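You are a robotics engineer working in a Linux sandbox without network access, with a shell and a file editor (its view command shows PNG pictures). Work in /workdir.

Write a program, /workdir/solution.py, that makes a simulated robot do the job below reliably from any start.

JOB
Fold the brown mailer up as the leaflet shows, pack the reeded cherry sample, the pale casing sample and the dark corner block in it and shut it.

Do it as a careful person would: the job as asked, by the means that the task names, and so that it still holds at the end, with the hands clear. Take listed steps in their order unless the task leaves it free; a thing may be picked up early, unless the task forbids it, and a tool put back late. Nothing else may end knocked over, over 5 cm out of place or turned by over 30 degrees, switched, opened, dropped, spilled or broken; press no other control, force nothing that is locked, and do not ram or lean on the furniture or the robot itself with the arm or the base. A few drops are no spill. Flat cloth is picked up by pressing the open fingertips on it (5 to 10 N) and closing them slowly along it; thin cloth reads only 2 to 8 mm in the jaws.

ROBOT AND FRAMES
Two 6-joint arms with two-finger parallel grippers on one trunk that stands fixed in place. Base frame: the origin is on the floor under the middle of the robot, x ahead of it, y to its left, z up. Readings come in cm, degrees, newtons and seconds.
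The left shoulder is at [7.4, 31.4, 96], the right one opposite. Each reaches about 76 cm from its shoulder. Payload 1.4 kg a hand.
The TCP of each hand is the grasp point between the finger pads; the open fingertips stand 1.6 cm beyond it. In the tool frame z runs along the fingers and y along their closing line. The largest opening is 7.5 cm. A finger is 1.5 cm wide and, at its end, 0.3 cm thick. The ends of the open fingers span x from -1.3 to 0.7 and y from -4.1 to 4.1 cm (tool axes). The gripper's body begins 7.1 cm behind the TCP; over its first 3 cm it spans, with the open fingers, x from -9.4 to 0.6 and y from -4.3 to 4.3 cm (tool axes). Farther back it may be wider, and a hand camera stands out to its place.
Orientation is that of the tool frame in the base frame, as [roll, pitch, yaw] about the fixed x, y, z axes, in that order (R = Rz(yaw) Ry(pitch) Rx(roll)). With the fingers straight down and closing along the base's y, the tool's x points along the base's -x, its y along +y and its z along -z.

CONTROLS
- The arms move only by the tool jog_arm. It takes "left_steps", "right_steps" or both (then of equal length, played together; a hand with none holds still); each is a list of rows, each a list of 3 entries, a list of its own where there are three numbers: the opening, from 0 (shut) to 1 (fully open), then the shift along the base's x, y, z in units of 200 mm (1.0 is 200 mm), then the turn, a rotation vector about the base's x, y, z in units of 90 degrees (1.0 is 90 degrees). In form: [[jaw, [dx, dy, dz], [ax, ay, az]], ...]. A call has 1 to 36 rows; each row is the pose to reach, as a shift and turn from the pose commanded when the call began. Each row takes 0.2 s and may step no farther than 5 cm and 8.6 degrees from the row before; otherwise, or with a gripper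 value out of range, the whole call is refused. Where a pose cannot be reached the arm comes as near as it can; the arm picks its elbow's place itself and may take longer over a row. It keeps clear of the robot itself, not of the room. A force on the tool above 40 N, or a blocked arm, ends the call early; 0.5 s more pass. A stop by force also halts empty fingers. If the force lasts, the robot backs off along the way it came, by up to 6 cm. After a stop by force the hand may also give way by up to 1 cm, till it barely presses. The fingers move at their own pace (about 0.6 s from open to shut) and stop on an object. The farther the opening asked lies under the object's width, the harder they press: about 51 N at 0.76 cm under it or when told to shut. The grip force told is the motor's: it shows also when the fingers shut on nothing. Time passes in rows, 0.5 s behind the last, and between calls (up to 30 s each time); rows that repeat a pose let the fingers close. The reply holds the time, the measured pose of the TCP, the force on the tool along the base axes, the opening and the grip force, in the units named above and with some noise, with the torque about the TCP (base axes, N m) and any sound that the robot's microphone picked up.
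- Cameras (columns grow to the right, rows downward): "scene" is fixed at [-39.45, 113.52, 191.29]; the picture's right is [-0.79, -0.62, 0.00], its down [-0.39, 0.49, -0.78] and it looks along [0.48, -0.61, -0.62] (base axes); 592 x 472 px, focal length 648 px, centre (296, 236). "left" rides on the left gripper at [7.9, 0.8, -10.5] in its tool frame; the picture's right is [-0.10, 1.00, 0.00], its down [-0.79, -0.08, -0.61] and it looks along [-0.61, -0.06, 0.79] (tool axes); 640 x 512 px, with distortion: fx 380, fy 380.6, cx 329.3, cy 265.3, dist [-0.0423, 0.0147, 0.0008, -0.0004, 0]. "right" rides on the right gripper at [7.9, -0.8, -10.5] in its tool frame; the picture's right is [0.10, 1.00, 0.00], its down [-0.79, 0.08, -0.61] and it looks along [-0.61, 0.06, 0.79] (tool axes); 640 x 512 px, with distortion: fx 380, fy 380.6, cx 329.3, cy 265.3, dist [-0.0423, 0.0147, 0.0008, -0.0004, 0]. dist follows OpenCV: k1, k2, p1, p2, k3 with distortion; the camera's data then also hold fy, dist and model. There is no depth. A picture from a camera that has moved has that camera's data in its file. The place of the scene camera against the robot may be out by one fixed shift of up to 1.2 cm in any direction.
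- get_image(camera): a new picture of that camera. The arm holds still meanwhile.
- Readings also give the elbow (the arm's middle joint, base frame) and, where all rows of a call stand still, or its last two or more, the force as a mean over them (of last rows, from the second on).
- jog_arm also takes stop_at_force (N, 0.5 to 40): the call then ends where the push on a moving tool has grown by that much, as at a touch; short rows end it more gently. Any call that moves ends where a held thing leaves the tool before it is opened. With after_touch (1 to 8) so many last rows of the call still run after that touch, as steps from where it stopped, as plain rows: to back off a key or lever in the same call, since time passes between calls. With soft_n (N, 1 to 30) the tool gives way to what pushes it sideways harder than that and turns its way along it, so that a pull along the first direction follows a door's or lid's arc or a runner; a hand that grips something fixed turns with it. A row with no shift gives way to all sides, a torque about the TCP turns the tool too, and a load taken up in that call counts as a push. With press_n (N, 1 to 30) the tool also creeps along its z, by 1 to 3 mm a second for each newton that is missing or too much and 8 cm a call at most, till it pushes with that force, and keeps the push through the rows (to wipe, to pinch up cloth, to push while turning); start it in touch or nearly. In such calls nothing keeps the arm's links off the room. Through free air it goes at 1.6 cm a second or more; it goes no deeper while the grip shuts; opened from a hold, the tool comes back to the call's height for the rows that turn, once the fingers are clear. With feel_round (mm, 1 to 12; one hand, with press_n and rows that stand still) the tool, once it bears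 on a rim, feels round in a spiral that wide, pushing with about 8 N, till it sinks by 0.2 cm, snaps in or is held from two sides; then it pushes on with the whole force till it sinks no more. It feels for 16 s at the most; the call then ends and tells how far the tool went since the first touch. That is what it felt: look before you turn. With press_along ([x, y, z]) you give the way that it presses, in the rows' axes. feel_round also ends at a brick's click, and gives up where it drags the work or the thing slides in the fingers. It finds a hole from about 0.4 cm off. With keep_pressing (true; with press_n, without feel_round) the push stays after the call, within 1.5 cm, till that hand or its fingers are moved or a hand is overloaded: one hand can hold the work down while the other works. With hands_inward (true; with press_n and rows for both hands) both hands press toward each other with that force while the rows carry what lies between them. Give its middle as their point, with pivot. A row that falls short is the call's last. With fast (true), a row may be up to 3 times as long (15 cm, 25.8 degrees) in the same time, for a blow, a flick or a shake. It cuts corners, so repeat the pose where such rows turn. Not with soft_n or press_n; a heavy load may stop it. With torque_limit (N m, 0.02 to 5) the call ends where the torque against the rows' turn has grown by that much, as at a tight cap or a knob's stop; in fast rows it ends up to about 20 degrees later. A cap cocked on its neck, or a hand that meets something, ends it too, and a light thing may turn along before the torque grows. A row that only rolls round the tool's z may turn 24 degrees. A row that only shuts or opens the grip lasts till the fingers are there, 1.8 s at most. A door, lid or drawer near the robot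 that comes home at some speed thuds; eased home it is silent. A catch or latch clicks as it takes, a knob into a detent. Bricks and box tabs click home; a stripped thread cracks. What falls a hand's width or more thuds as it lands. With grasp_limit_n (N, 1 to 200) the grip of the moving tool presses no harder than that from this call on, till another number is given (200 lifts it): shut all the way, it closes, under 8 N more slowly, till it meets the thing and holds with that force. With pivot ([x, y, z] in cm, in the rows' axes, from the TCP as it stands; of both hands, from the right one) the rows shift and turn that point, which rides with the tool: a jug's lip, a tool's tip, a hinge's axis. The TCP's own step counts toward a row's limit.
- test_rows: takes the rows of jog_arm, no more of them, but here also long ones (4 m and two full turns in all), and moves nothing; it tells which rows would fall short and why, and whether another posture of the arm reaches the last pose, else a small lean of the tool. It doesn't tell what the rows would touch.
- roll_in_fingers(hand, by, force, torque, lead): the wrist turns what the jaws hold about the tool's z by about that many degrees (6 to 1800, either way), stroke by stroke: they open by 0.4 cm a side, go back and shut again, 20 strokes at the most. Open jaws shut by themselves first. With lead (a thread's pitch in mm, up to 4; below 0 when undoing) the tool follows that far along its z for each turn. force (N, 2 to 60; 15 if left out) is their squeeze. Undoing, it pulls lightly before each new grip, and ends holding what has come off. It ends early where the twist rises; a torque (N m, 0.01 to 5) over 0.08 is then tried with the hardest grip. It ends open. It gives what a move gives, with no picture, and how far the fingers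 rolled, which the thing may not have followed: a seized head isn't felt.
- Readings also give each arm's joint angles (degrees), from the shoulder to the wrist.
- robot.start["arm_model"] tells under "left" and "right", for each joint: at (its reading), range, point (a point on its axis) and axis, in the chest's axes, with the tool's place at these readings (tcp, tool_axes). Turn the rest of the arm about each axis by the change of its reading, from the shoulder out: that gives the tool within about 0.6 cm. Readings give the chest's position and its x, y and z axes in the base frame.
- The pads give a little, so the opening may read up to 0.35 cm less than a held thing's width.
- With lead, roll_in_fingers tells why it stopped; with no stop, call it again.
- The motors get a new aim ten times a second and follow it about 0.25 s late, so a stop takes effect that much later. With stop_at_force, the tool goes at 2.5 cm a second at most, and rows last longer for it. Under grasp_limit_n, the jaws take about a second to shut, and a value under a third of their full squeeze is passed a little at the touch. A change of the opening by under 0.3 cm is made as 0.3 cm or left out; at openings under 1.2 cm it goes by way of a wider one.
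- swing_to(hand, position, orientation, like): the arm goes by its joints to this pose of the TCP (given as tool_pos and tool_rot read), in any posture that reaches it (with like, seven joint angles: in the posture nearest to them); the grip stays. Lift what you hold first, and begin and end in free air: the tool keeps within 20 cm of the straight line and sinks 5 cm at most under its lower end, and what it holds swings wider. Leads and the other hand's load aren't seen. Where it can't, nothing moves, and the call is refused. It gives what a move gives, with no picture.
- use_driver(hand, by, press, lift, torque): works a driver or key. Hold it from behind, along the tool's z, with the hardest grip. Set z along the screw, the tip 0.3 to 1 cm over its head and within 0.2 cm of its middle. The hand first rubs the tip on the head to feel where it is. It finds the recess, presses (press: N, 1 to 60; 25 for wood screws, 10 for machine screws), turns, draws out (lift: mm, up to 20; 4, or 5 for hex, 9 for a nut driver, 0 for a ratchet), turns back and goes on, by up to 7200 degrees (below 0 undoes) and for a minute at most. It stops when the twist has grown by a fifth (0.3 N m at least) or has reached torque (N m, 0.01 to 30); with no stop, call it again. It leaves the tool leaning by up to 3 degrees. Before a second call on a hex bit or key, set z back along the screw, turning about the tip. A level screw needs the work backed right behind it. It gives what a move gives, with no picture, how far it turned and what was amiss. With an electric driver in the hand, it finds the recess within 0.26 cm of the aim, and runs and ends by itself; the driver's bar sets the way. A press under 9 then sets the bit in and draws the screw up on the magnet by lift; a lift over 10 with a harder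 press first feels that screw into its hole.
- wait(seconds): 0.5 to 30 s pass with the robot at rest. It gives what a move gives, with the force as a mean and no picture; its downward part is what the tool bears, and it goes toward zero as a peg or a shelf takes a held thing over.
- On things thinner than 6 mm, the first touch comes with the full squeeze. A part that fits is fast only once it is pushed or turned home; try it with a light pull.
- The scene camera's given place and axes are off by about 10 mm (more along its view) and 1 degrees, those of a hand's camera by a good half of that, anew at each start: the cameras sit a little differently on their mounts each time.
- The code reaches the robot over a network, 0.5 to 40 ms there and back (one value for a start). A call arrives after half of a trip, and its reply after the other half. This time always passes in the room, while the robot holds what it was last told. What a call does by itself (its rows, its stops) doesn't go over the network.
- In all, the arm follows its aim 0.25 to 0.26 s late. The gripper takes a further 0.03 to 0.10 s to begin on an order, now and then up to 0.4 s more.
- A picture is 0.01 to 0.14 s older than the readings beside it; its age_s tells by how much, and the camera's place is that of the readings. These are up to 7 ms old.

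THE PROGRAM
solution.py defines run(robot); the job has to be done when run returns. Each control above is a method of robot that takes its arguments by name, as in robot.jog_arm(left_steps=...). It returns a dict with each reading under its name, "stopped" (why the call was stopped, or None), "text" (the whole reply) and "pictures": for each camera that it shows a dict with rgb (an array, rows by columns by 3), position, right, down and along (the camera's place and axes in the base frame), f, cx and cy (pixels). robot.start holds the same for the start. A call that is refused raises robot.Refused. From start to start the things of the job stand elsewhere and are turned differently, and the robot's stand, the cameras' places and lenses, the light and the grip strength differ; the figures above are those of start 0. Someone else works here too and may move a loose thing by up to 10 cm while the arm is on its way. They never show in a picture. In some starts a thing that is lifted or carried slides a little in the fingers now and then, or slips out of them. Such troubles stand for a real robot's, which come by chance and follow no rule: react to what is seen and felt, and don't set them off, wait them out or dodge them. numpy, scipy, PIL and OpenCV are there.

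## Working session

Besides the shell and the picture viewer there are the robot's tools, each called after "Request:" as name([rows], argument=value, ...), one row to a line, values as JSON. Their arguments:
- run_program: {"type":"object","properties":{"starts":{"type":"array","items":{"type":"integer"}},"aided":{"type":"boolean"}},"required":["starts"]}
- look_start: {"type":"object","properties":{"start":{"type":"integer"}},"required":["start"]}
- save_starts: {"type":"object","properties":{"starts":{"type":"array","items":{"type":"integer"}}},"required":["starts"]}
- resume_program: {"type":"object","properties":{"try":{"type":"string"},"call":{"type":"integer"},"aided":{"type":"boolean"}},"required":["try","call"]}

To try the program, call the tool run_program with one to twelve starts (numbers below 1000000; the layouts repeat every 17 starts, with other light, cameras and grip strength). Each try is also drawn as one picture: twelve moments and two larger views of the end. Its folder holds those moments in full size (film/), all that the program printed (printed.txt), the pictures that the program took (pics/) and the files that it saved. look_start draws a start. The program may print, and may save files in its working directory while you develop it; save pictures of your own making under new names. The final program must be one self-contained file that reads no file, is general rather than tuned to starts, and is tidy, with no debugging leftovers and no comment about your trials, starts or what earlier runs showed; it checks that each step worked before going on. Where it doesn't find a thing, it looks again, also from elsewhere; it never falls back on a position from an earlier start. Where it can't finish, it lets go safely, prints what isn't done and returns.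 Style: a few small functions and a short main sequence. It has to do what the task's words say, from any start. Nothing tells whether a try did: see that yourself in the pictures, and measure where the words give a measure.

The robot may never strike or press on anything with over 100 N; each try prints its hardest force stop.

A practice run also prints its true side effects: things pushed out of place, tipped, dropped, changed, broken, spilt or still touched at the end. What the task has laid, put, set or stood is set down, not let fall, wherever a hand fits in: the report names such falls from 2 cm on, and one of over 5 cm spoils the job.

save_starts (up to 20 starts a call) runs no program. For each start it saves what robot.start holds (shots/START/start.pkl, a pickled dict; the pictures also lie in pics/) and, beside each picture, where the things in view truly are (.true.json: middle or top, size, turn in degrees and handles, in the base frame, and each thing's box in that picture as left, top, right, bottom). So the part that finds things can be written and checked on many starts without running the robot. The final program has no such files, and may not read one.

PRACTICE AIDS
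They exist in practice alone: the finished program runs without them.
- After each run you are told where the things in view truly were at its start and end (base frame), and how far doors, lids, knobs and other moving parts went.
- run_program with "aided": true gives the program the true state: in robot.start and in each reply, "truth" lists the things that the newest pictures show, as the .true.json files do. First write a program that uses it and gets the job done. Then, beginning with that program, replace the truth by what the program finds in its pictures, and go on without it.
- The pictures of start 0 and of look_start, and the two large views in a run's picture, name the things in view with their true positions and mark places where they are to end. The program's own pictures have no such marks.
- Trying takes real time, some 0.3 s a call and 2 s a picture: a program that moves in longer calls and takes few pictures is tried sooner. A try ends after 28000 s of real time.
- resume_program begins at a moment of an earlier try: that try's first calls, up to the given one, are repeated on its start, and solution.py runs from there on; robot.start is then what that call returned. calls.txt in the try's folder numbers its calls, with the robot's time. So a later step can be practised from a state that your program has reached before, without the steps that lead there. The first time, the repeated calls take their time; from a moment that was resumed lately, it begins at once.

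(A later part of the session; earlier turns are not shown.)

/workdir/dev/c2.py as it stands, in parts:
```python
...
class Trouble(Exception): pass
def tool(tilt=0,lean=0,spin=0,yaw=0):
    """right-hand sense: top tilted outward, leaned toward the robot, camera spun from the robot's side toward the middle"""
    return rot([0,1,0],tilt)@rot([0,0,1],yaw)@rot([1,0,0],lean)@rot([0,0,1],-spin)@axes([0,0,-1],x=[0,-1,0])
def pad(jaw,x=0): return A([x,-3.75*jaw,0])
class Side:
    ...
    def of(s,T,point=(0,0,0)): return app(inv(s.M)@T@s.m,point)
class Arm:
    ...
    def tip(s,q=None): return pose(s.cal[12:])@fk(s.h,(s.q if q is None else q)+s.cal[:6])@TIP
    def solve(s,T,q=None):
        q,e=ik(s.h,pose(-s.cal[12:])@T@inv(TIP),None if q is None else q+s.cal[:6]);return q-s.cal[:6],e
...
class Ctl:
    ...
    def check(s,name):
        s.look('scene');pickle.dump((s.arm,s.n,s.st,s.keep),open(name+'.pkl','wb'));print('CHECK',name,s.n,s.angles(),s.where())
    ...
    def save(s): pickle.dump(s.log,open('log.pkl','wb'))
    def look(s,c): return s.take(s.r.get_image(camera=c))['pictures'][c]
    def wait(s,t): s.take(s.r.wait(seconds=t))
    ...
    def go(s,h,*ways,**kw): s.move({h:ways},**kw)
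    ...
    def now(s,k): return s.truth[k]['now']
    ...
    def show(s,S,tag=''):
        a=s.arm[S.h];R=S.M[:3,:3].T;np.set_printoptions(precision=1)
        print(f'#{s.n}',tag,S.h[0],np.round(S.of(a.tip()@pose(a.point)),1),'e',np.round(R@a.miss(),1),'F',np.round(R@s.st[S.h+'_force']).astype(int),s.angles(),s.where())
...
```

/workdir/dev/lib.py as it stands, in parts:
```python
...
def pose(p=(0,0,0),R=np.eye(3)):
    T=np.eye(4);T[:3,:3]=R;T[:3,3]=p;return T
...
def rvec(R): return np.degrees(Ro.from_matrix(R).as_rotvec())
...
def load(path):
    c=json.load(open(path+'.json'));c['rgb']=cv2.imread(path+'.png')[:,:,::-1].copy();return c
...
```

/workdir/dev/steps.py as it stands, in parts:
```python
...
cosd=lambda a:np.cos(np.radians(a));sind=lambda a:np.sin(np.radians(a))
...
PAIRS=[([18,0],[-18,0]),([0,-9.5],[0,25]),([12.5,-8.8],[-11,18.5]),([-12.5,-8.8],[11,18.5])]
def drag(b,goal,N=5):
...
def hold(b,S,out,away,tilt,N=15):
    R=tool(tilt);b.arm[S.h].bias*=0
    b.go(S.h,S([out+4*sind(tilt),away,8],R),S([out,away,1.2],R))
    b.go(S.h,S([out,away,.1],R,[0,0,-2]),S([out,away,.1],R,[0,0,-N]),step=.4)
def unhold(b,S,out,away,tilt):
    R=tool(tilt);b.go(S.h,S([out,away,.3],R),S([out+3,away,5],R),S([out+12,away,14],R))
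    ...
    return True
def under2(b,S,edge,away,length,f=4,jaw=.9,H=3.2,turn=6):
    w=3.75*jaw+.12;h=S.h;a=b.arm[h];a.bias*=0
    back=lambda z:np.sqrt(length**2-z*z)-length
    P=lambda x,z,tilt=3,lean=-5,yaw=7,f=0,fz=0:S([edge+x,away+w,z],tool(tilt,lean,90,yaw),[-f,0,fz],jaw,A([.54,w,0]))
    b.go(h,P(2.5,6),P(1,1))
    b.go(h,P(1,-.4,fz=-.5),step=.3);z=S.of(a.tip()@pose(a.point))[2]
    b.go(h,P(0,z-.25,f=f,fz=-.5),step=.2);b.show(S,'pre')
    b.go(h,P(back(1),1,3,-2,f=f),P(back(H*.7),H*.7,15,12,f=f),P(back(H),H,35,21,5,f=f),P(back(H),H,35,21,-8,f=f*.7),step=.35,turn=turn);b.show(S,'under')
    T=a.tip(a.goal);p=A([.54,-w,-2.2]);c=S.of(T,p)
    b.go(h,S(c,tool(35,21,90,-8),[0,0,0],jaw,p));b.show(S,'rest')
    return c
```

Request:
resume_program(try="021_start16", call=21, aided=true)

```text
start 16: the program ran to its end; ended at 56 s after 6 calls; force stops 0; side effects: sample box front is still touched; sample box back is still touched; picture: runs/022_start16/film.png
truly, at the start (base frame, cm): brown mailer middle [41.6, -4.5, 74.1], turned -86.0 degrees; reeded cherry sample middle [33.2, 26.8, 74.9], turned 104.0 degrees; brown mailer inside top [42.0, -4.5, 74.3], turned -86.0 degrees; pale casing sample middle [57.8, 17.8, 74.9], turned -105.0 degrees; dark corner block middle [48.6, -40.5, 74.9], turned -137.0 degrees; brown mailer right front ear middle [33.8, -17.1, 74.1], turned to -0.0 degrees (shut 90.0, open 0.0); brown mailer right outer wall middle [42.5, -17.5, 74.1], turned to -0.0 degrees (shut 90.0, open 0.0); brown mailer right wall top middle [42.8, -20.9, 74.1], turned to 0.0 degrees (shut 90.0, open 0.0); brown mailer right inner wall middle [43.1, -24.4, 74.1], turned to 0.0 degrees (shut 90.0, open 0.0); brown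 mailer front wall middle [32.8, -5.2, 74.1], turned to 0.0 degrees (shut 90.0, open 0.0); brown mailer right back ear middle [51.1, -15.8, 74.1], turned to 0.0 degrees (shut 90.0, open 0.0); brown mailer left front ear middle [32.0, 6.8, 74.1], turned to -0.0 degrees (shut 90.0, open 0.0); brown mailer left inner wall middle [40.1, 15.4, 74.1], turned to 0.0 degrees (shut 90.0, open 0.0); brown mailer left wall top middle [40.3, 11.9, 74.1], turned to 0.0 degrees (shut 90.0, open 0.0); brown mailer left outer wall middle [40.6, 8.5, 74.1], turned to -0.0 degrees (shut 90.0, open 0.0); brown mailer back wall middle [50.4, -3.8, 74.1], turned to -0.0 degrees (shut 90.0, open 0.0)
truly, at the end (base frame, cm): brown mailer middle [41.0, 0.8, 74.1], turned -179.0 degrees; reeded cherry sample middle [33.2, 26.8, 74.9], turned 104.0 degrees; brown mailer inside top [41.0, 0.4, 74.3], turned -179.0 degrees; pale casing sample middle [61.4, 17.8, 74.9], turned -81.0 degrees; dark corner block middle [48.6, -40.5, 74.9], turned -137.0 degrees; brown mailer back wall middle [41.1, -8.0, 74.1], turned to -0.0 degrees (shut 90.0, open 0.0); brown mailer front wall middle [40.9, 9.6, 74.2], turned to -0.0 degrees (shut 90.0, open 0.0); brown mailer lid middle [41.3, -16.6, 74.2], turned to 0.1 degrees (shut 90.0, open 0.0); brown mailer left back ear middle [53.1, -7.7, 74.2], turned to 0.1 degrees (shut 90.0, open 0.0); brown mailer left front ear middle [52.9, 9.6, 74.2], turned to 0.1 degrees (shut 90.0, open 0.0); brown mailer left lid wing middle [52.3, -16.5, 74.2], turned to 0.1 degrees (shut 90.0, open 0.0); brown mailer right back ear middle [29.1, -8.0, 74.2], turned to 0.1 degrees (shut 90.0, open 0.0); brown mailer right lid wing middle [30.2, -16.8, 74.2], turned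 to 0.1 degrees (shut 90.0, open 0.0); brown mailer right front ear middle [28.9, 9.3, 74.2], turned to 0.1 degrees (shut 90.0, open 0.0); brown mailer left outer wall middle [54.0, 1.0, 74.2], turned to 0.0 degrees (shut 90.0, open 0.0); brown mailer tuck flap middle [41.4, -24.9, 74.2], turned to -0.0 degrees (shut 90.0, open 0.0)
truly, parts that move: brown mailer right front ear turns from 90 (shut) to 0 (open) degrees: -0 at the start, -0 to 0.1 on the way, 0.1 at the end; brown mailer right outer wall turns from 90 (shut) to 0 (open) degrees: -0 at the start, -0 to -0 on the way, 0 at the end; brown mailer right wall top turns from 90 (shut) to 0 (open) degrees: 0 at the start, -0.2 to 0.3 on the way, 0.3 at the end; brown mailer right inner wall turns from 90 (shut) to 0 (open) degrees: 0 at the start, 0 to 0.2 on the way, 0.1 at the end; brown mailer front wall turns from 90 (shut) to 0 (open) degrees: 0 at the start, 0 to 0.1 on the way, -0 at the end; brown mailer right back ear turns from 90 (shut) to 0 (open) degrees: 0 at the start, 0 to 0.1 on the way, 0.1 at the end; brown mailer left front ear turns from 90 (shut) to 0 (open) degrees: -0 at the start, -0.1 to 0.1 on the way, 0.1 at the end; brown mailer left inner wall turns from 90 (shut) to 0 (open) degrees: 0 at the start, 0 to 0.2 on the way, 0.1 at the end
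#27 pre l [11.7  5.5 -0.3] e [-0.2 -0.   0.3] F [ 6 -5  4]  box[41.0, 0.8, 74.1] y-179 t0
TROUBLE left out of reach [ 10.8  31.6 142.6 -30.8  63.9 116.8] [46.3 12.6 77.2]
```

```bash
cd /workdir; cat > tmp/j6.py <<'E'
import sys; sys.path.insert(0,'/workdir/dev')
from steps import *
a=Arm('right',np.zeros(15))
for x in (38,44):
  for y in (13,18,23,28):
    S=Side('right',pose([x,0,74],rot([0,0,1],-90)));o=[]
    for z,R in((0,tool(3,-5,90,7)),(3.2,tool(35,21,90,5)),(3.2,tool(35,21,90,-8)),(3.2,tool(35,35,90,-8)),(3,tool(25,21,90,5)),(3,tool(55,0,0,0))):
        q,e=a.solve(S([y,3.5,z],R).T);o.append(f'{q[3]:.0f}/{q[5]:.0f}'+('!' if e>.1 else ''))
    print(x,y,o)
E
python tmp/j6.py
```

```text
38 13 ['42/100', '-21/106', '-19/118!', '-47/118!', '-13/105', '25/5']
38 18 ['40/93', '-13/96', '-13/110', '-44/118!', '-9/96', '38/-7']
38 23 ['40/86', '-3/84', '-5/99', '-37/109', '-3/85', '51/-19']
38 28 ['40/78', '8/73', '5/88', '-27/98', '5/75', '63/-29']
44 13 ['52/98', '-11/105', '-9/118!', '-36/118!', '-4/103', '38/4']
44 18 ['50/92', '-5/96', '-5/110', '-34/118!', '-1/95', '49/-6']
44 23 ['50/85', '3/87', '2/101', '-28/111', '4/87', '61/-17']
44 28 ['50/79', '13/78', '10/92', '-21/102', '11/79', '75/-26']
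```

```bash
cd /workdir; cat > solution.py <<'E'
import sys; sys.path.insert(0,'/workdir/dev')
from steps import *
def run(robot):
    b=Ctl(robot,resume='021_start16/o1')
    try:
        box=b.box();L,R=Side('left',box),Side('right',box)
        b.go('right',R([30,0,14],tool(7,0,90),jaw=.9));hold(b,L,-9,2,20,14)
        for i,(away,f) in enumerate(((0,4),(1,3),(-1,5.5))):
            under2(b,R,28.5,away,16.5,f)
            if i==0: b.look('right')
            b.go('right',R([34,2,4],tool(20,0,90),jaw=.9))
        b.go('right',R([30,3,14],tool(7),jaw=0));unhold(b,L,-9,2,20)
        drag(b,pose([42,10,74],rot([0,0,1],180)));b.check('o1')
        box=b.box();L,R=Side('left',box),Side('right',box)
        b.go('left',L([18,3,14],tool(7,0,90),jaw=.9));hold(b,R,9,2,30,14)
        for i,(away,f) in enumerate(((4.5,4),(4.5,3),(4.5,5.5))):
            under2(b,L,11.95,away,17.6,f)
            if i==0: b.look('left')
            b.go('left',L([16,4,4],tool(20,0,90),jaw=.9))
    except Trouble as e: print('TROUBLE',e)
    b.save()
E
```

```text
(no output)
```

Request:
resume_program(try="021_start16", call=21, aided=true)

```text
start 16: the program ran to its end; ended at 148 s after 55 calls; force stops 0; side effects: sample box back is still touched; picture: runs/023_start16/film.png
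truly, at the start (base frame, cm): brown mailer middle [41.6, -4.5, 74.1], turned -86.0 degrees; reeded cherry sample middle [33.2, 26.8, 74.9], turned 104.0 degrees; brown mailer inside top [42.0, -4.5, 74.3], turned -86.0 degrees; pale casing sample middle [57.8, 17.8, 74.9], turned -105.0 degrees; dark corner block middle [48.6, -40.5, 74.9], turned -137.0 degrees; brown mailer right front ear middle [33.8, -17.1, 74.1], turned to -0.0 degrees (shut 90.0, open 0.0); brown mailer right outer wall middle [42.5, -17.5, 74.1], turned to -0.0 degrees (shut 90.0, open 0.0); brown mailer right wall top middle [42.8, -20.9, 74.1], turned to 0.0 degrees (shut 90.0, open 0.0); brown mailer right inner wall middle [43.1, -24.4, 74.1], turned to 0.0 degrees (shut 90.0, open 0.0); brown mailer front wall middle [32.8, -5.2, 74.1], turned to 0.0 degrees (shut 90.0, open 0.0); brown mailer right back ear middle [51.1, -15.8, 74.1], turned to 0.0 degrees (shut 90.0, open 0.0); brown mailer left front ear middle [32.0, 6.8, 74.1], turned to -0.0 degrees (shut 90.0, open 0.0); brown mailer left inner wall middle [40.1, 15.4, 74.1], turned to 0.0 degrees (shut 90.0, open 0.0); brown mailer left wall top middle [40.3, 11.9, 74.1], turned to 0.0 degrees (shut 90.0, open 0.0); brown mailer left outer wall middle [40.6, 8.5, 74.1], turned to -0.0 degrees (shut 90.0, open 0.0); brown mailer back wall middle [50.4, -3.8, 74.1], turned to -0.0 degrees (shut 90.0, open 0.0)
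truly, at the end (base frame, cm): brown mailer middle [41.7, 9.5, 74.2], turned -180.0 degrees; reeded cherry sample middle [32.8, 26.6, 74.9], turned 104.0 degrees; brown mailer inside top [41.7, 9.1, 74.3], turned -180.0 degrees; pale casing sample middle [61.4, 17.8, 74.9], turned -82.0 degrees; dark corner block middle [48.6, -40.5, 74.9], turned -137.0 degrees; brown mailer back wall middle [41.8, 0.7, 74.1], turned to 0.0 degrees (shut 90.0, open 0.0); brown mailer lid middle [41.9, -8.0, 74.2], turned to 0.1 degrees (shut 90.0, open 0.0); brown mailer front wall middle [41.6, 18.3, 74.2], turned to 1.1 degrees (shut 90.0, open 0.0); brown mailer left back ear middle [53.8, 0.9, 74.2], turned to 0.2 degrees (shut 90.0, open 0.0); brown mailer left lid wing middle [52.9, -7.9, 74.2], turned to 0.2 degrees (shut 90.0, open 0.0); brown mailer left front ear middle [53.6, 18.2, 74.2], turned to 0.1 degrees (shut 90.0, open 0.0); brown mailer right back ear middle [29.8, 0.7, 74.2], turned to 0.1 degrees (shut 90.0, open 0.0); brown mailer right lid wing middle [30.8, -8.1, 74.2], turned to 0.1 degrees (shut 90.0, open 0.0); brown mailer left outer wall middle [54.7, 9.6, 74.2], turned to 0.3 degrees (shut 90.0, open 0.0); brown mailer tuck flap middle [41.9, -16.2, 74.2], turned to -0.0 degrees (shut 90.0, open 0.0); brown mailer left wall top middle [58.2, 9.6, 74.2], turned to -0.1 degrees (shut 90.0, open 0.0)
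truly, parts that move: brown mailer right front ear turns from 90 (shut) to 0 (open) degrees: -0 at the start, -0 to 0.1 on the way, 0.1 at the end; brown mailer right outer wall turns from 90 (shut) to 0 (open) degrees: -0 at the start, -0 to -0 on the way, 0 at the end; brown mailer right wall top turns from 90 (shut) to 0 (open) degrees: 0 at the start, 0 to 0.3 on the way, 0.2 at the end; brown mailer right inner wall turns from 90 (shut) to 0 (open) degrees: 0 at the start, 0 to 0 on the way, 0 at the end; brown mailer front wall turns from 90 (shut) to 0 (open) degrees: 0 at the start, -0.1 to 1.1 on the way, 1.1 at the end; brown mailer right back ear turns from 90 (shut) to 0 (open) degrees: 0 at the start, 0 to 0.1 on the way, 0.1 at the end; brown mailer left front ear turns from 90 (shut) to 0 (open) degrees: -0 at the start, -0 to 0.1 on the way, 0.1 at the end; brown mailer left inner wall turns from 90 (shut) to 0 (open) degrees: 0 at the start, 0 to 0.1 on the way, 0.1 at the end
#27 pre r [28.4  3.4 -0.3] e [-0.1 -0.1  0.3] F [5 2 6]  box[41.0, 0.8, 74.2] y-179 t0
#28 under r [27.   2.9  3.5] e [-1.1 -0.6  0.3] F [ 1  1 -4]  box[41.0, 0.8, 74.2] y-179 t0
#29 rest r [27.  -3.8  3.4] e [-0.1 -0.   0. ] F [ 0  0 -1]  box[41.0, 0.8, 74.2] y-179 t0
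#34 pre r [28.4  4.5 -0.3] e [-0.1 -0.   0.3] F [ 4 -3  7]  box[41.0, 0.8, 74.2] y-179 t0
#35 under r [28.6  4.3  2.8] e [ 0.5 -0.2 -0.4] F [ 6  1 -1] l=12 tf=5 box[41.0, 0.8, 74.2] y-179 t0
#36 rest r [27.6 -2.9  3. ] e [ 0.6 -0.2 -0.4] F [ 4  0 -2] l=12 tf=5 box[41.0, 0.8, 74.2] y-179 t0
#40 pre r [28.3  2.3 -0.3] e [-0.2 -0.2  0.3] F [ 7 -1  5]  box[41.0, 0.9, 74.2] y-179 t0
#41 under r [26.6  1.7  3.6] e [-1.5 -0.8  0.5] F [ 1  1 -5]  box[41.0, 0.9, 74.2] y-179 t0
#42 rest r [27.1 -4.5  3.6] e [-0.   0.2  0.2] F [ 1  2 -3]  box[41.0, 0.9, 74.2] y-179 t0
drag box[41.0, 0.9, 74.2] y-179 t0
([0, -9.5], [0, 25]) -1.0 [array([-0.6,  1.4, -0.4]), array([-0.1,  0.3, -0.1])]
drag box[41.1, 7.6, 74.2] y-178 t0
([0, -9.5], [0, 25]) -2.0 [array([-0.4,  0.7, -0.2]), array([-0.2,  0. , -0.1])]
drag box[41.7, 9.5, 74.1] y-179 t0
CHECK o1 54  box[41.7, 9.5, 74.1] y-179 t0
#60 pre l [11.7  8.1 -0.4] e [-0.2  0.1  0.3] F [ 5 -1  4]  box[41.7, 9.5, 74.1] y-179 t0
#61 under l [10.5  7.3  3.4] e [-1.1 -0.7  0.3] F [ 2  2 -3]  box[41.7, 9.5, 74.2] y-179 t0
#62 rest l [10.5  0.9  3.6] e [-0.   0.1  0.2] F [ 0 -2 -2]  box[41.7, 9.5, 74.2] y-179 t0
#67 pre l [11.8  8.1 -0.4] e [-0.1  0.1  0.3] F [ 4 -2  3]  box[41.7, 9.5, 74.2] y-179 t0
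#68 under l [10.8  7.4  3.3] e [-0.8 -0.7  0.1] F [ 0  4 -1]  box[41.7, 9.5, 74.2] y-179 t0
#69 rest l [10.5  0.5  3.4] e [-0.  -0.2  0. ] F [-1 -1 -1]  box[41.7, 9.5, 74.2] y-179 t0
#73 pre l [11.7  8.  -0.4] e [-0.2 -0.   0.3] F [ 6 -4  3]  box[41.7, 9.5, 74.2] y-179 t0
#74 under l [10.2  7.2  3.7] e [-1.4 -0.9  0.5] F [ 1  5 -3]  box[41.7, 9.5, 74.2] y-180 t0
#75 rest l [10.6  0.6  3.3] e [-0.  -0.2 -0.1] F [0 0 0]  box[41.7, 9.5, 74.2] y-180 t0
```

```bash
cd /workdir; cat > solution.py <<'E'
import sys; sys.path.insert(0,'/workdir/dev')
from steps import *
def trial(b,S,edge,away,R,pt,jaw,f0,f,step):
    h=S.h;a=b.arm[h];a.bias*=0
    P=lambda x,z,f=0,fz=0:S([edge+x,away,z],R,[-f,0,fz],jaw,A(pt))
    b.go(h,P(2,3),P(1,1))
    b.go(h,P(1,-.4,fz=-.5),step=.3);z=S.of(a.tip()@pose(a.point))[2]
    b.go(h,P(0,z-.25,f,-.5),P(0,z-.25,f0,-.5),P(0,z-.25,f0,-.5),step=.2);x=S.of(a.tip()@pose(a.point))[0]-edge
    b.go(h,P(0,z-.25,f,-.5),P(0,.7,f),step=step)
    b.go(h,P(-.1,2,f),step=.3);b.look('scene')
    t=b.truth['brown mailer']['tilt'] if h=='left' else b.now('lid')
    b.go(h,P(2,3))
    return f'{x:.1f}:{t:.0f}'
def run(robot):
    b=Ctl(robot,resume='023_start16/o1')
    try:
        box=b.box();L,R=Side('left',box),Side('right',box);w=3.5
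        K={'edge':(tool(3,-5,90,7),[.54,w,0],.9),'edge0':(tool(-4,-5,90,7),[.54,w,0],.9),'pad':(tool(7),pad(.6),.6),'pad-x':(tool(7,-6,0,14),pad(.6,-.54),.6),'pad+x':(tool(7,6,0,-14),pad(.6,.54),.6)}
        for S,O,edge,away in((R,L,28.5,1),(L,R,11.95,5.5)):
            b.go(O.h,O([18,3,14],tool(7)));b.go(S.h,S([edge+4,3,14],tool(7)));hold(b,O,9 if S is L else -9,2,25,14)
            for k,(Rm,pt,jaw) in K.items():
                print(S.h,k,[trial(b,S,edge,away,Rm,pt,jaw,f0,f,st) for f0,f,st in((8,4,.15),(4,4,.1),(8,6,.3),(6,2.5,.2))])
            b.go(S.h,S([edge+4,3,14],tool(7)));unhold(b,O,9 if S is L else -9,2,25)
    except Trouble as e: print('TROUBLE',e)
    b.save()
E
```

```text
(no output)
```

Request:
resume_program(try="023_start16", call=54, aided=true)

```text
start 16: the program ran to its end; ended at 545 s after 292 calls; force stops 0; side effects: none; picture: runs/024_start16/film.png
truly, at the start (base frame, cm): brown mailer middle [41.6, -4.5, 74.1], turned -86.0 degrees; reeded cherry sample middle [33.2, 26.8, 74.9], turned 104.0 degrees; brown mailer inside top [42.0, -4.5, 74.3], turned -86.0 degrees; pale casing sample middle [57.8, 17.8, 74.9], turned -105.0 degrees; dark corner block middle [48.6, -40.5, 74.9], turned -137.0 degrees; brown mailer right front ear middle [33.8, -17.1, 74.1], turned to -0.0 degrees (shut 90.0, open 0.0); brown mailer right outer wall middle [42.5, -17.5, 74.1], turned to -0.0 degrees (shut 90.0, open 0.0); brown mailer right wall top middle [42.8, -20.9, 74.1], turned to 0.0 degrees (shut 90.0, open 0.0); brown mailer right inner wall middle [43.1, -24.4, 74.1], turned to 0.0 degrees (shut 90.0, open 0.0); brown mailer front wall middle [32.8, -5.2, 74.1], turned to 0.0 degrees (shut 90.0,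 open 0.0); brown mailer right back ear middle [51.1, -15.8, 74.1], turned to 0.0 degrees (shut 90.0, open 0.0); brown mailer left front ear middle [32.0, 6.8, 74.1], turned to -0.0 degrees (shut 90.0, open 0.0); brown mailer left inner wall middle [40.1, 15.4, 74.1], turned to 0.0 degrees (shut 90.0, open 0.0); brown mailer left wall top middle [40.3, 11.9, 74.1], turned to 0.0 degrees (shut 90.0, open 0.0); brown mailer left outer wall middle [40.6, 8.5, 74.1], turned to -0.0 degrees (shut 90.0, open 0.0); brown mailer back wall middle [50.4, -3.8, 74.1], turned to -0.0 degrees (shut 90.0, open 0.0)
truly, at the end (base frame, cm): brown mailer middle [41.8, 9.6, 74.1], turned -180.0 degrees; reeded cherry sample middle [33.2, 26.8, 74.9], turned 104.0 degrees; brown mailer inside top [41.8, 9.2, 74.3], turned -180.0 degrees; pale casing sample middle [61.4, 17.9, 74.9], turned -83.0 degrees; dark corner block middle [48.6, -40.5, 74.9], turned -137.0 degrees; brown mailer tuck flap middle [41.8, -16.2, 74.2], turned to 1.0 degrees (shut 90.0, open 0.0); brown mailer lid middle [41.8, -7.9, 74.2], turned to 0.1 degrees (shut 90.0, open 0.0); brown mailer front wall middle [41.8, 18.3, 74.2], turned to 1.0 degrees (shut 90.0, open 0.0); brown mailer left lid wing middle [52.8, -7.9, 74.2], turned to 0.2 degrees (shut 90.0, open 0.0); brown mailer left front ear middle [53.8, 18.2, 74.2], turned to -0.1 degrees (shut 90.0, open 0.0); brown mailer back wall middle [41.8, 0.7, 74.1], turned to -0.0 degrees (shut 90.0, open 0.0); brown mailer right lid wing middle [30.8, -7.9, 74.2], turned to 0.2 degrees (shut 90.0, open 0.0); brown mailer right front ear middle [29.8, 18.2, 74.2], turned to -0.1 degrees (shut 90.0, open 0.0); brown mailer left back ear middle [53.8, 0.9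, 74.2], turned to 0.2 degrees (shut 90.0, open 0.0); brown mailer right back ear middle [29.8, 0.9, 74.2], turned to 0.1 degrees (shut 90.0, open 0.0); brown mailer left outer wall middle [54.8, 9.6, 74.2], turned to 0.2 degrees (shut 90.0, open 0.0)
truly, parts that move: brown mailer right front ear turns from 90 (shut) to 0 (open) degrees: -0 at the start, -0.1 to 0.1 on the way, -0.1 at the end; brown mailer right outer wall turns from 90 (shut) to 0 (open) degrees: -0 at the start, -0 to 0.1 on the way, 0.1 at the end; brown mailer right wall top turns from 90 (shut) to 0 (open) degrees: 0 at the start, 0 to 0.3 on the way, 0.2 at the end; brown mailer right inner wall turns from 90 (shut) to 0 (open) degrees: 0 at the start, 0 to 0 on the way, 0 at the end; brown mailer front wall turns from 90 (shut) to 0 (open) degrees: 0 at the start, -0.1 to 2.1 on the way, 1 at the end; brown mailer right back ear turns from 90 (shut) to 0 (open) degrees: 0 at the start, 0 to 0.1 on the way, 0.1 at the end; brown mailer left front ear turns from 90 (shut) to 0 (open) degrees: -0 at the start, -0.1 to 0.1 on the way, -0.1 at the end; brown mailer left inner wall turns from 90 (shut) to 0 (open) degrees: 0 at the start, 0 to 0 on the way, 0 at the end
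right edge ['-0.3:6', '-0.2:6', '-0.3:6', '-0.2:7']
right edge0 ['-0.3:7', '-0.2:6', '-0.4:6', '-0.3:6']
right pad ['-0.6:6', '-0.4:6', '-0.6:6', '-0.5:0']
right pad-x ['-0.6:6', '-0.4:6', '-0.6:6', '-0.5:6']
right pad+x ['-0.6:6', '-0.4:6', '-0.6:6', '-0.5:0']
left edge ['-0.2:6', '-0.1:6', '-0.2:6', '-0.2:6']
left edge0 ['-0.2:6', '-0.1:6', '-0.3:6', '-0.2:6']
left pad ['-0.5:6', '-0.2:6', '-0.4:6', '-0.3:6']
left pad-x ['-0.4:5', '-0.2:6', '-0.5:6', '-0.3:6']
left pad+x ['-0.5:6', '-0.2:6', '-0.5:6', '-0.4:6']
```

```bash
cd /workdir
python - <<'E'
s=open('dev/steps.py').read()
a=s.index('def under2')
s=s[:a]+'''def under2(b,S,edge,away,length,f=4,jaw=.9,H=3.2,turn=4,tilt=35,part='lid'):
    w=3.75*jaw+.12;h=S.h;a=b.arm[h];a.bias*=0;out=[]
    back=lambda z:np.sqrt(length**2-z*z)-length
    P=lambda x,z,tilt=0,lean=-5,yaw=7,f=0,fz=0:S([edge+x,away+w,z],tool(tilt,lean,90,yaw),[-f,0,fz],jaw,A([.54,w,0]))
    ang=lambda:out.append(round(b.truth['brown mailer']['tilt'] if part=='base' else b.now(part)))
    b.go(h,P(2.5,5),P(1,1))
    b.go(h,P(1,-.4,fz=-.5),step=.3);z=S.of(a.tip()@pose(a.point))[2]
    b.go(h,P(0,z-.25,f=f,fz=-.5),P(0,z-.25,f=7,fz=-.5),P(0,z-.25,f=7,fz=-.5),step=.2)
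    b.go(h,P(0,z-.25,f=f,fz=-.5),P(0,.7,f=f),step=.15)
    b.go(h,P(back(H*.7),H*.7,12,12,f=f),step=.3,turn=turn);ang()
    b.go(h,P(back(H),H,tilt,21,5,f=f),step=.3,turn=turn);ang()
    b.go(h,P(back(H),H,tilt,21,-8,f=f*.5),step=.3,turn=turn);ang()
    T=a.tip(a.goal);p=A([.54,-w,-2.2]);c=S.of(T,p)
    b.go(h,S(c,tool(tilt,28,90,-8),[0,0,0],jaw,p));ang()
    b.go(h,S([edge-2.5,away,2.2],tool(55,0,0),[0,0,0],.6,pad(.6)),step=.5,turn=5);ang()
    return out
'''
open('dev/steps.py','w').write(s)
E
cat > solution.py <<'E'
import sys; sys.path.insert(0,'/workdir/dev')
from steps import *
def run(robot):
    b=Ctl(robot,resume='023_start16/o1')
    try:
        box=b.box();L,R=Side('left',box),Side('right',box)
        b.go('left',L([18,3,14],tool(7,0,90),jaw=.9));hold(b,R,9,2,30,14)
        for f,t in((4,35),(3,35),(5.5,35),(4,28),(5,28),(4,35)):
            print(f,t,under2(b,L,11.95,4.5,17.6,f,tilt=t,part='base'))
            if f==3: b.look('left')
            b.go('left',L([13.5,4.5,1.5],tool(55),jaw=.6,point=pad(.6)),L([15,4.5,5],tool(20,0,60),jaw=.9))
        b.go('left',L([18,3,14],tool(7)));unhold(b,R,9,2,30)
        drag(b,pose([42,2,74],rot([0,0,1],180)))
        box=b.box();L,R=Side('left',box),Side('right',box)
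        b.go('right',R([32,0,14],tool(7,0,90),jaw=.9));hold(b,L,-9,2,20,14)
        for f,t in((4,35),(3,35),(5.5,35),(4,28),(5,28),(4,35)):
            print(f,t,under2(b,R,28.5,0,16.5,f,tilt=t))
            b.go('right',R([30,0,1.5],tool(55),jaw=.6,point=pad(.6)),R([32,0,5],tool(20,0,60),jaw=.9))
    except Trouble as e: print('TROUBLE',e)
    b.save()
E
```

```text
(no output)
```

Request:
resume_program(try="023_start16", call=54, aided=true)

```text
start 16: the program ran to its end; ended at 416 s after 137 calls; force stops 0; side effects: sample box back is still touched; picture: runs/025_start16/film.png
truly, at the start (base frame, cm): brown mailer middle [41.6, -4.5, 74.1], turned -86.0 degrees; reeded cherry sample middle [33.2, 26.8, 74.9], turned 104.0 degrees; brown mailer inside top [42.0, -4.5, 74.3], turned -86.0 degrees; pale casing sample middle [57.8, 17.8, 74.9], turned -105.0 degrees; dark corner block middle [48.6, -40.5, 74.9], turned -137.0 degrees; brown mailer right front ear middle [33.8, -17.1, 74.1], turned to -0.0 degrees (shut 90.0, open 0.0); brown mailer right outer wall middle [42.5, -17.5, 74.1], turned to -0.0 degrees (shut 90.0, open 0.0); brown mailer right wall top middle [42.8, -20.9, 74.1], turned to 0.0 degrees (shut 90.0, open 0.0); brown mailer right inner wall middle [43.1, -24.4, 74.1], turned to 0.0 degrees (shut 90.0, open 0.0); brown mailer front wall middle [32.8, -5.2, 74.1], turned to 0.0 degrees (shut 90.0, open 0.0); brown mailer right back ear middle [51.1, -15.8, 74.1], turned to 0.0 degrees (shut 90.0, open 0.0); brown mailer left front ear middle [32.0, 6.8, 74.1], turned to -0.0 degrees (shut 90.0, open 0.0); brown mailer left inner wall middle [40.1, 15.4, 74.1], turned to 0.0 degrees (shut 90.0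, open 0.0); brown mailer left wall top middle [40.3, 11.9, 74.1], turned to 0.0 degrees (shut 90.0, open 0.0); brown mailer left outer wall middle [40.6, 8.5, 74.1], turned to -0.0 degrees (shut 90.0, open 0.0); brown mailer back wall middle [50.4, -3.8, 74.1], turned to -0.0 degrees (shut 90.0, open 0.0)
truly, at the end (base frame, cm): brown mailer middle [41.8, 2.7, 74.2], turned -179.0 degrees; brown mailer inside top [41.8, 2.3, 74.3], turned -179.0 degrees; pale casing sample middle [61.4, 17.8, 74.9], turned -82.0 degrees; dark corner block middle [48.6, -40.5, 74.9], turned -137.0 degrees; brown mailer back wall middle [42.0, -6.1, 74.1], turned to 0.0 degrees (shut 90.0, open 0.0); brown mailer tuck flap middle [42.2, -23.1, 74.2], turned to 1.2 degrees (shut 90.0, open 0.0); brown mailer lid middle [42.1, -14.8, 74.1], turned to 0.0 degrees (shut 90.0, open 0.0); brown mailer left back ear middle [54.0, -5.8, 74.2], turned to 0.2 degrees (shut 90.0, open 0.0); brown mailer left lid wing middle [53.1, -14.7, 74.2], turned to 0.2 degrees (shut 90.0, open 0.0); brown mailer right back ear middle [30.0, -6.2, 74.2], turned to 0.1 degrees (shut 90.0, open 0.0); brown mailer left outer wall middle [54.8, 2.8, 74.2], turned to 0.1 degrees (shut 90.0, open 0.0); brown mailer right lid wing middle [31.1, -15.0, 74.2], turned to 0.1 degrees (shut 90.0, open 0.0); brown mailer right outer wall middle [28.8, 2.5, 74.2], turned to 0.0 degrees (shut 90.0, open 0.0); brown mailer front wall middle [41.7, 11.4, 74.2], turned to -0.0 degrees (shut 90.0, open 0.0); brown mailer left wall top middle [58.3, 2.9, 74.2], turned to -0.1 degrees (shut 90.0, open 0.0); brown mailer left front ear middle [53.7, 11.5, 74.2], turned to 0.1 degrees (shut 90.0, open 0.0)
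truly, parts that move: brown mailer right front ear turns from 90 (shut) to 0 (open) degrees: -0 at the start, -0 to 0.1 on the way, 0.1 at the end; brown mailer right outer wall turns from 90 (shut) to 0 (open) degrees: -0 at the start, -0 to 0.2 on the way, 0 at the end; brown mailer right wall top turns from 90 (shut) to 0 (open) degrees: 0 at the start, 0 to 0.2 on the way, 0.2 at the end; brown mailer right inner wall turns from 90 (shut) to 0 (open) degrees: 0 at the start, 0 to 0 on the way, 0 at the end; brown mailer front wall turns from 90 (shut) to 0 (open) degrees: 0 at the start, 0 to 4.3 on the way, -0 at the end; brown mailer right back ear turns from 90 (shut) to 0 (open) degrees: 0 at the start, 0 to 0.1 on the way, 0.1 at the end; brown mailer left front ear turns from 90 (shut) to 0 (open) degrees: -0 at the start, -0 to 0.1 on the way, 0.1 at the end; brown mailer left inner wall turns from 90 (shut) to 0 (open) degrees: 0 at the start, 0 to 0 on the way, 0 at the end
4 35 [0, 0, 0, 0, 0]
3 35 [0, 0, 0, 0, 0]
5.5 35 [8, 11, 12, 11, 9]
4 28 [0, 0, 0, 0, 0]
5 28 [8, 11, 11, 10, 9]
4 35 [0, 0, 0, 0, 0]
drag box[42.1, 9.3, 74.2] y179 t0
([0, -9.5], [0, 25]) 1.0 [array([-0.31, -0.07, -0.22]), array([-0.09, -0.33, -0.11])]
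drag box[42.1, 3.7, 74.1] y179 t0
([0, -9.5], [0, 25]) 1.0 [array([-0.53, -0.36, -0.21]), array([ 0.02, -0.74, -0.06])]
drag box[42.0, 2.1, 74.2] y-180 t0
4 35 [0, 0, 0, 0, 0]
3 35 [0, 0, 0, 0, 0]
5.5 35 [8, 12, 9, 8, 10]
4 28 [0, 0, 0, 0, 0]
5 28 [8, 11, 11, 11, 9]
4 35 [0, 0, 0, 0, 0]
```

```bash
cd /workdir; python - <<'E'
s=open('dev/steps.py').read()
s=s.replace("""b.go(h,P(0,z-.25,f=f,fz=-.5),P(0,z-.25,f=7,fz=-.5),P(0,z-.25,f=7,fz=-.5),step=.2)
    b.go(h,P(0,z-.25,f=f,fz=-.5),P(0,.7,f=f),step=.15)
""","""b.go(h,P(0,z-.25,f=f,fz=-.5),P(0,z-.25,f=8,fz=-.5),P(0,z-.25,f=8,fz=-.5),step=.2)
    b.go(h,P(0,z-.25,f=f,fz=-.5),P(0,.7,f=f),step=.15)
    b.go(h,P(back(1.5),1.5,f=f),step=.3);ang()
""")
open('dev/steps.py','w').write(s)
s=open('solution.py').read()
s=s.replace("((4,35),(3,35),(5.5,35),(4,28),(5,28),(4,35))","((4,30),(5,30),(6,30),(7,30),(8,30),(6,30),(9.5,30))")
open('solution.py','w').write(s)
E
```

```text
(no output)
```

Request:
resume_program(try="023_start16", call=54, aided=true)

```text
start 16: the program ran to its end; ended at 474 s after 170 calls; force stops 0; side effects: sample box back is still touched; picture: runs/026_start16/film.png
truly, at the start (base frame, cm): brown mailer middle [41.6, -4.5, 74.1], turned -86.0 degrees; reeded cherry sample middle [33.2, 26.8, 74.9], turned 104.0 degrees; brown mailer inside top [42.0, -4.5, 74.3], turned -86.0 degrees; pale casing sample middle [57.8, 17.8, 74.9], turned -105.0 degrees; dark corner block middle [48.6, -40.5, 74.9], turned -137.0 degrees; brown mailer right front ear middle [33.8, -17.1, 74.1], turned to -0.0 degrees (shut 90.0, open 0.0); brown mailer right outer wall middle [42.5, -17.5, 74.1], turned to -0.0 degrees (shut 90.0, open 0.0); brown mailer right wall top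 middle [42.8, -20.9, 74.1], turned to 0.0 degrees (shut 90.0, open 0.0); brown mailer right inner wall middle [43.1, -24.4, 74.1], turned to 0.0 degrees (shut 90.0, open 0.0); brown mailer front wall middle [32.8, -5.2, 74.1], turned to 0.0 degrees (shut 90.0, open 0.0); brown mailer right back ear middle [51.1, -15.8, 74.1], turned to 0.0 degrees (shut 90.0, open 0.0); brown mailer left front ear middle [32.0, 6.8, 74.1], turned to -0.0 degrees (shut 90.0, open 0.0); brown mailer left inner wall middle [40.1, 15.4, 74.1], turned to 0.0 degrees (shut 90.0, open 0.0); brown mailer left wall top middle [40.3, 11.9, 74.1], turned to 0.0 degrees (shut 90.0, open 0.0); brown mailer left outer wall middle [40.6, 8.5, 74.1], turned to -0.0 degrees (shut 90.0, open 0.0); brown mailer back wall middle [50.4, -3.8, 74.1], turned to -0.0 degrees (shut 90.0, open 0.0)
truly, at the end (base frame, cm): brown mailer middle [42.0, 3.0, 74.2], turned -180.0 degrees; reeded cherry sample middle [52.0, 30.4, 74.9], turned 26.0 degrees; brown mailer inside top [42.0, 2.6, 74.3], turned -180.0 degrees; pale casing sample middle [61.5, 17.8, 74.9], turned -82.0 degrees; dark corner block middle [48.6, -40.5, 74.9], turned -137.0 degrees; brown mailer back wall middle [42.0, -5.8, 74.1], turned to 0.1 degrees (shut 90.0, open 0.0); brown mailer lid middle [42.0, -14.5, 74.1], turned to 0.0 degrees (shut 90.0, open 0.0); brown mailer tuck flap middle [42.0, -22.8, 74.2], turned to 1.1 degrees (shut 90.0, open 0.0); brown mailer left back ear middle [54.0, -5.7, 74.2], turned to 0.3 degrees (shut 90.0, open 0.0); brown mailer left lid wing middle [53.0, -14.5, 74.2], turned to 0.2 degrees (shut 90.0, open 0.0); brown mailer right back ear middle [30.0, -5.7, 74.2], turned to 0.2 degrees (shut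 90.0, open 0.0); brown mailer left outer wall middle [55.0, 3.0, 74.2], turned to 0.1 degrees (shut 90.0, open 0.0); brown mailer right lid wing middle [30.9, -14.5, 74.2], turned to 0.1 degrees (shut 90.0, open 0.0); brown mailer right outer wall middle [29.0, 3.0, 74.2], turned to 0.2 degrees (shut 90.0, open 0.0); brown mailer front wall middle [42.0, 11.7, 74.2], turned to 0.0 degrees (shut 90.0, open 0.0); brown mailer left front ear middle [54.0, 11.6, 74.2], turned to 0.6 degrees (shut 90.0, open 0.0)
truly, parts that move: brown mailer right front ear turns from 90 (shut) to 0 (open) degrees: -0 at the start, -0 to 0.1 on the way, 0.1 at the end; brown mailer right outer wall turns from 90 (shut) to 0 (open) degrees: -0 at the start, -0 to 0.3 on the way, 0.2 at the end; brown mailer right wall top turns from 90 (shut) to 0 (open) degrees: 0 at the start, 0 to 0.2 on the way, 0.2 at the end; brown mailer right inner wall turns from 90 (shut) to 0 (open) degrees: 0 at the start, 0 to 0 on the way, 0 at the end; brown mailer front wall turns from 90 (shut) to 0 (open) degrees: 0 at the start, 0 to 5.2 on the way, 0 at the end; brown mailer right back ear turns from 90 (shut) to 0 (open) degrees: 0 at the start, 0 to 0.2 on the way, 0.2 at the end; brown mailer left front ear turns from 90 (shut) to 0 (open) degrees: -0 at the start, -0 to 0.8 on the way, 0.6 at the end; brown mailer left inner wall turns from 90 (shut) to 0 (open) degrees: 0 at the start, 0 to 0 on the way, 0 at the end
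4 30 [0, 0, 0, 0, 0, 0]
5 30 [5, 8, 11, 11, 10, 9]
6 30 [5, 0, 0, 0, 0, 0]
7 30 [5, 8, 12, 12, 11, 8]
8 30 [5, 0, 0, 0, 0, 0]
6 30 [5, 0, 0, 0, 0, 0]
9.5 30 [5, 9, 13, 14, 10, 8]
drag box[42.2, 9.3, 74.2] y177 t0
([0, -9.5], [0, 25]) 3.0 [array([-0.16,  0.13, -0.2 ]), array([-0.07, -0.29, -0.11])]
drag box[42.2, 3.8, 74.2] y179 t0
([0, -9.5], [0, 25]) 1.0 [array([-0.48, -0.21, -0.22]), array([-0.29, -0.31, -0.07])]
drag box[42.1, 2.2, 74.2] y180 t0
4 30 [5, 0, 0, 0, 0, 0]
5 30 [5, 8, 11, 12, 11, 10]
6 30 [5, 8, 11, 12, 12, 9]
7 30 [5, 8, 12, 12, 12, 10]
8 30 [5, 8, 12, 13, 12, 9]
6 30 [5, 8, 12, 12, 11, 9]
9.5 30 [6, 9, 13, 14, 11, 8]
```

```bash
cd /workdir; python - <<'E'
import pickle
for r in ('025','026'):
  L=pickle.load(open(f'runs/{r}_start16/log.pkl','rb'));p=None
  for e in L:
    for t in e['truth'] or []:
        if 'cherry' in t['name'] and t['centre']!=p: p=t['centre'];print(r,e['n'],p,end='; ')
  print()
E
python dev/mont.py 26 3 0.7 f1 f2 f3 f4 f5 50-200
```

```text
025 54 [33.2, 26.8, 74.9]; 025 65 [32.8, 26.7, 74.9]; 025 75 [32.6, 26.6, 74.9]; 025 87 [32.5, 26.5, 74.9]; 
026 54 [33.2, 26.8, 74.9]; 026 66 [33.3, 26.8, 74.9]; 026 67 [34.3, 27.4, 74.9]; 026 76 [34.1, 27.3, 74.9]; 026 78 [44.2, 30.9, 74.9]; 026 89 [50.6, 30.6, 74.9]; 026 100 [52.0, 30.4, 74.9]; 
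6
```

View /workdir/tmp/m.png

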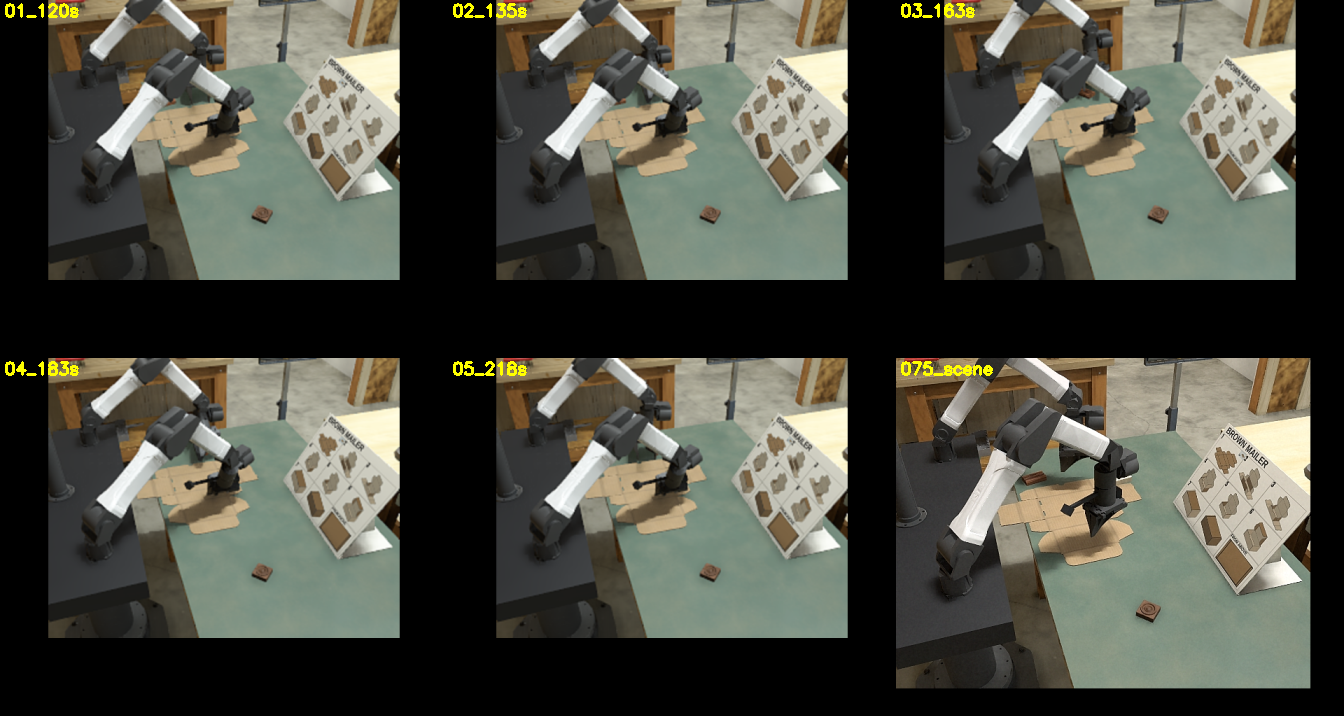

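```bash
cd /workdir
python - <<'E'
s=open('dev/steps.py').read()
a=s.index('JAW=.6')
s=s[:a]+'''def under(b,S,edge,away,length,part,f=7,jaw=.9,H=3.2,tilt=29):
    w=3.75*jaw+.12;h=S.h;a=b.arm[h]
    back=lambda z:np.sqrt(length**2-z*z)-length
    P=lambda x,z,tilt=0,lean=-5,yaw=7,f=0,fz=0:S([edge+x,away+w,z],tool(tilt,lean,90,yaw),[-f,0,fz],jaw,A([.54,w,0]))
    for i in range(5):
        a.bias*=0
        b.go(h,P(2.5,6),P(1,1))
        b.go(h,P(1,-.4,fz=-.5),step=.3);z=S.of(a.tip()@pose(a.point))[2]
        b.go(h,P(0,z-.25,f=4,fz=-.5),P(0,z-.25,f=8,fz=-.5),P(0,z-.25,f=8,fz=-.5),step=.2)
        b.go(h,P(0,z-.25,f=f,fz=-.5),P(0,.7,f=f),step=.15)
        b.go(h,P(back(1.5),1.5,f=f),P(back(H*.7),H*.7,12,12,f=f),P(back(H),H,tilt,21,5,f=f),P(back(H),H,tilt,21,-8,f=f*.4),step=.3,turn=4)
        if (b.truth['brown mailer']['tilt'] if part=='base' else b.now(part))>3: print('under',i);return True
        b.go(h,P(1,6,10,10))
    raise Trouble('not under')
def U(a): return A([cosd(a),0,sind(a)])
def N(a): return A([-sind(a),0,cosd(a)])
K=1.
def torque(a): return K*(.4*a+6)
def front_wall(b):
    box=b.box();L,R=Side('left',box),Side('right',box);hinge=A([5.65,0,.15])
    b.go('left',L([18,0,14],tool(7,0,90),jaw=.9));hold(b,R,9,2,30,14);b.look('left')
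    under(b,L,11.95,-1,17.6,'base')
    b.go('left',L([9.5,0,2.2],tool(55),jaw=.6,point=pad(.6)),step=.5,turn=5)
    b.go('left',L(hinge+3.3*U(35)-.15*N(35),tool(55),jaw=.6,point=pad(.6)),step=.5,tol=.15);b.show(L,'fork')
    b.go('left',*[L(hinge+3.3*U(35)-.15*N(35),tool(55),jaw=j,point=pad(j)) for j in(.5,.4,.3,.2,.1,.04,0,0,0)]);b.show(L,'pinch')
    unhold(b,R,9,2,30);b.go('right',R([40,0,20],tool(10)))
    W=lambda a,down=1,over=1,jaw=0:L(hinge,tool(90-a-over*torque(a)*.06),[0,0,-down*(torque(a)/11+1)],jaw,A([0,0,3.3]))
    for a in(60,90,120,140,150,157):
        b.go('left',W(a),turn=4);b.show(L,a);print(b.st['left_moment'],b.st['left_opening'],rvec(b.arm['left'].tip()[:3,:3]@W(a,1,0).T[:3,:3].T))
    b.wait(3);b.look('left');b.look('scene')
    b.go('left',W(88,.3,0),turn=5);b.show(L,'back')
    b.go('left',*[W(88,0,0,j) for j in(.1,.2,.3)],L([5.65,0,10],tool(0),jaw=.3));b.show(L,'free')
'''
open('dev/steps.py','w').write(s)
E
cat > solution.py <<'E'
import sys; sys.path.insert(0,'/workdir/dev')
from steps import *
def run(robot):
    b=Ctl(robot,resume='023_start16/o1')
    try:
        front_wall(b);b.check('front')
    except Trouble as e: print('TROUBLE',e)
    b.save()
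E
```

```text
(no output)
```

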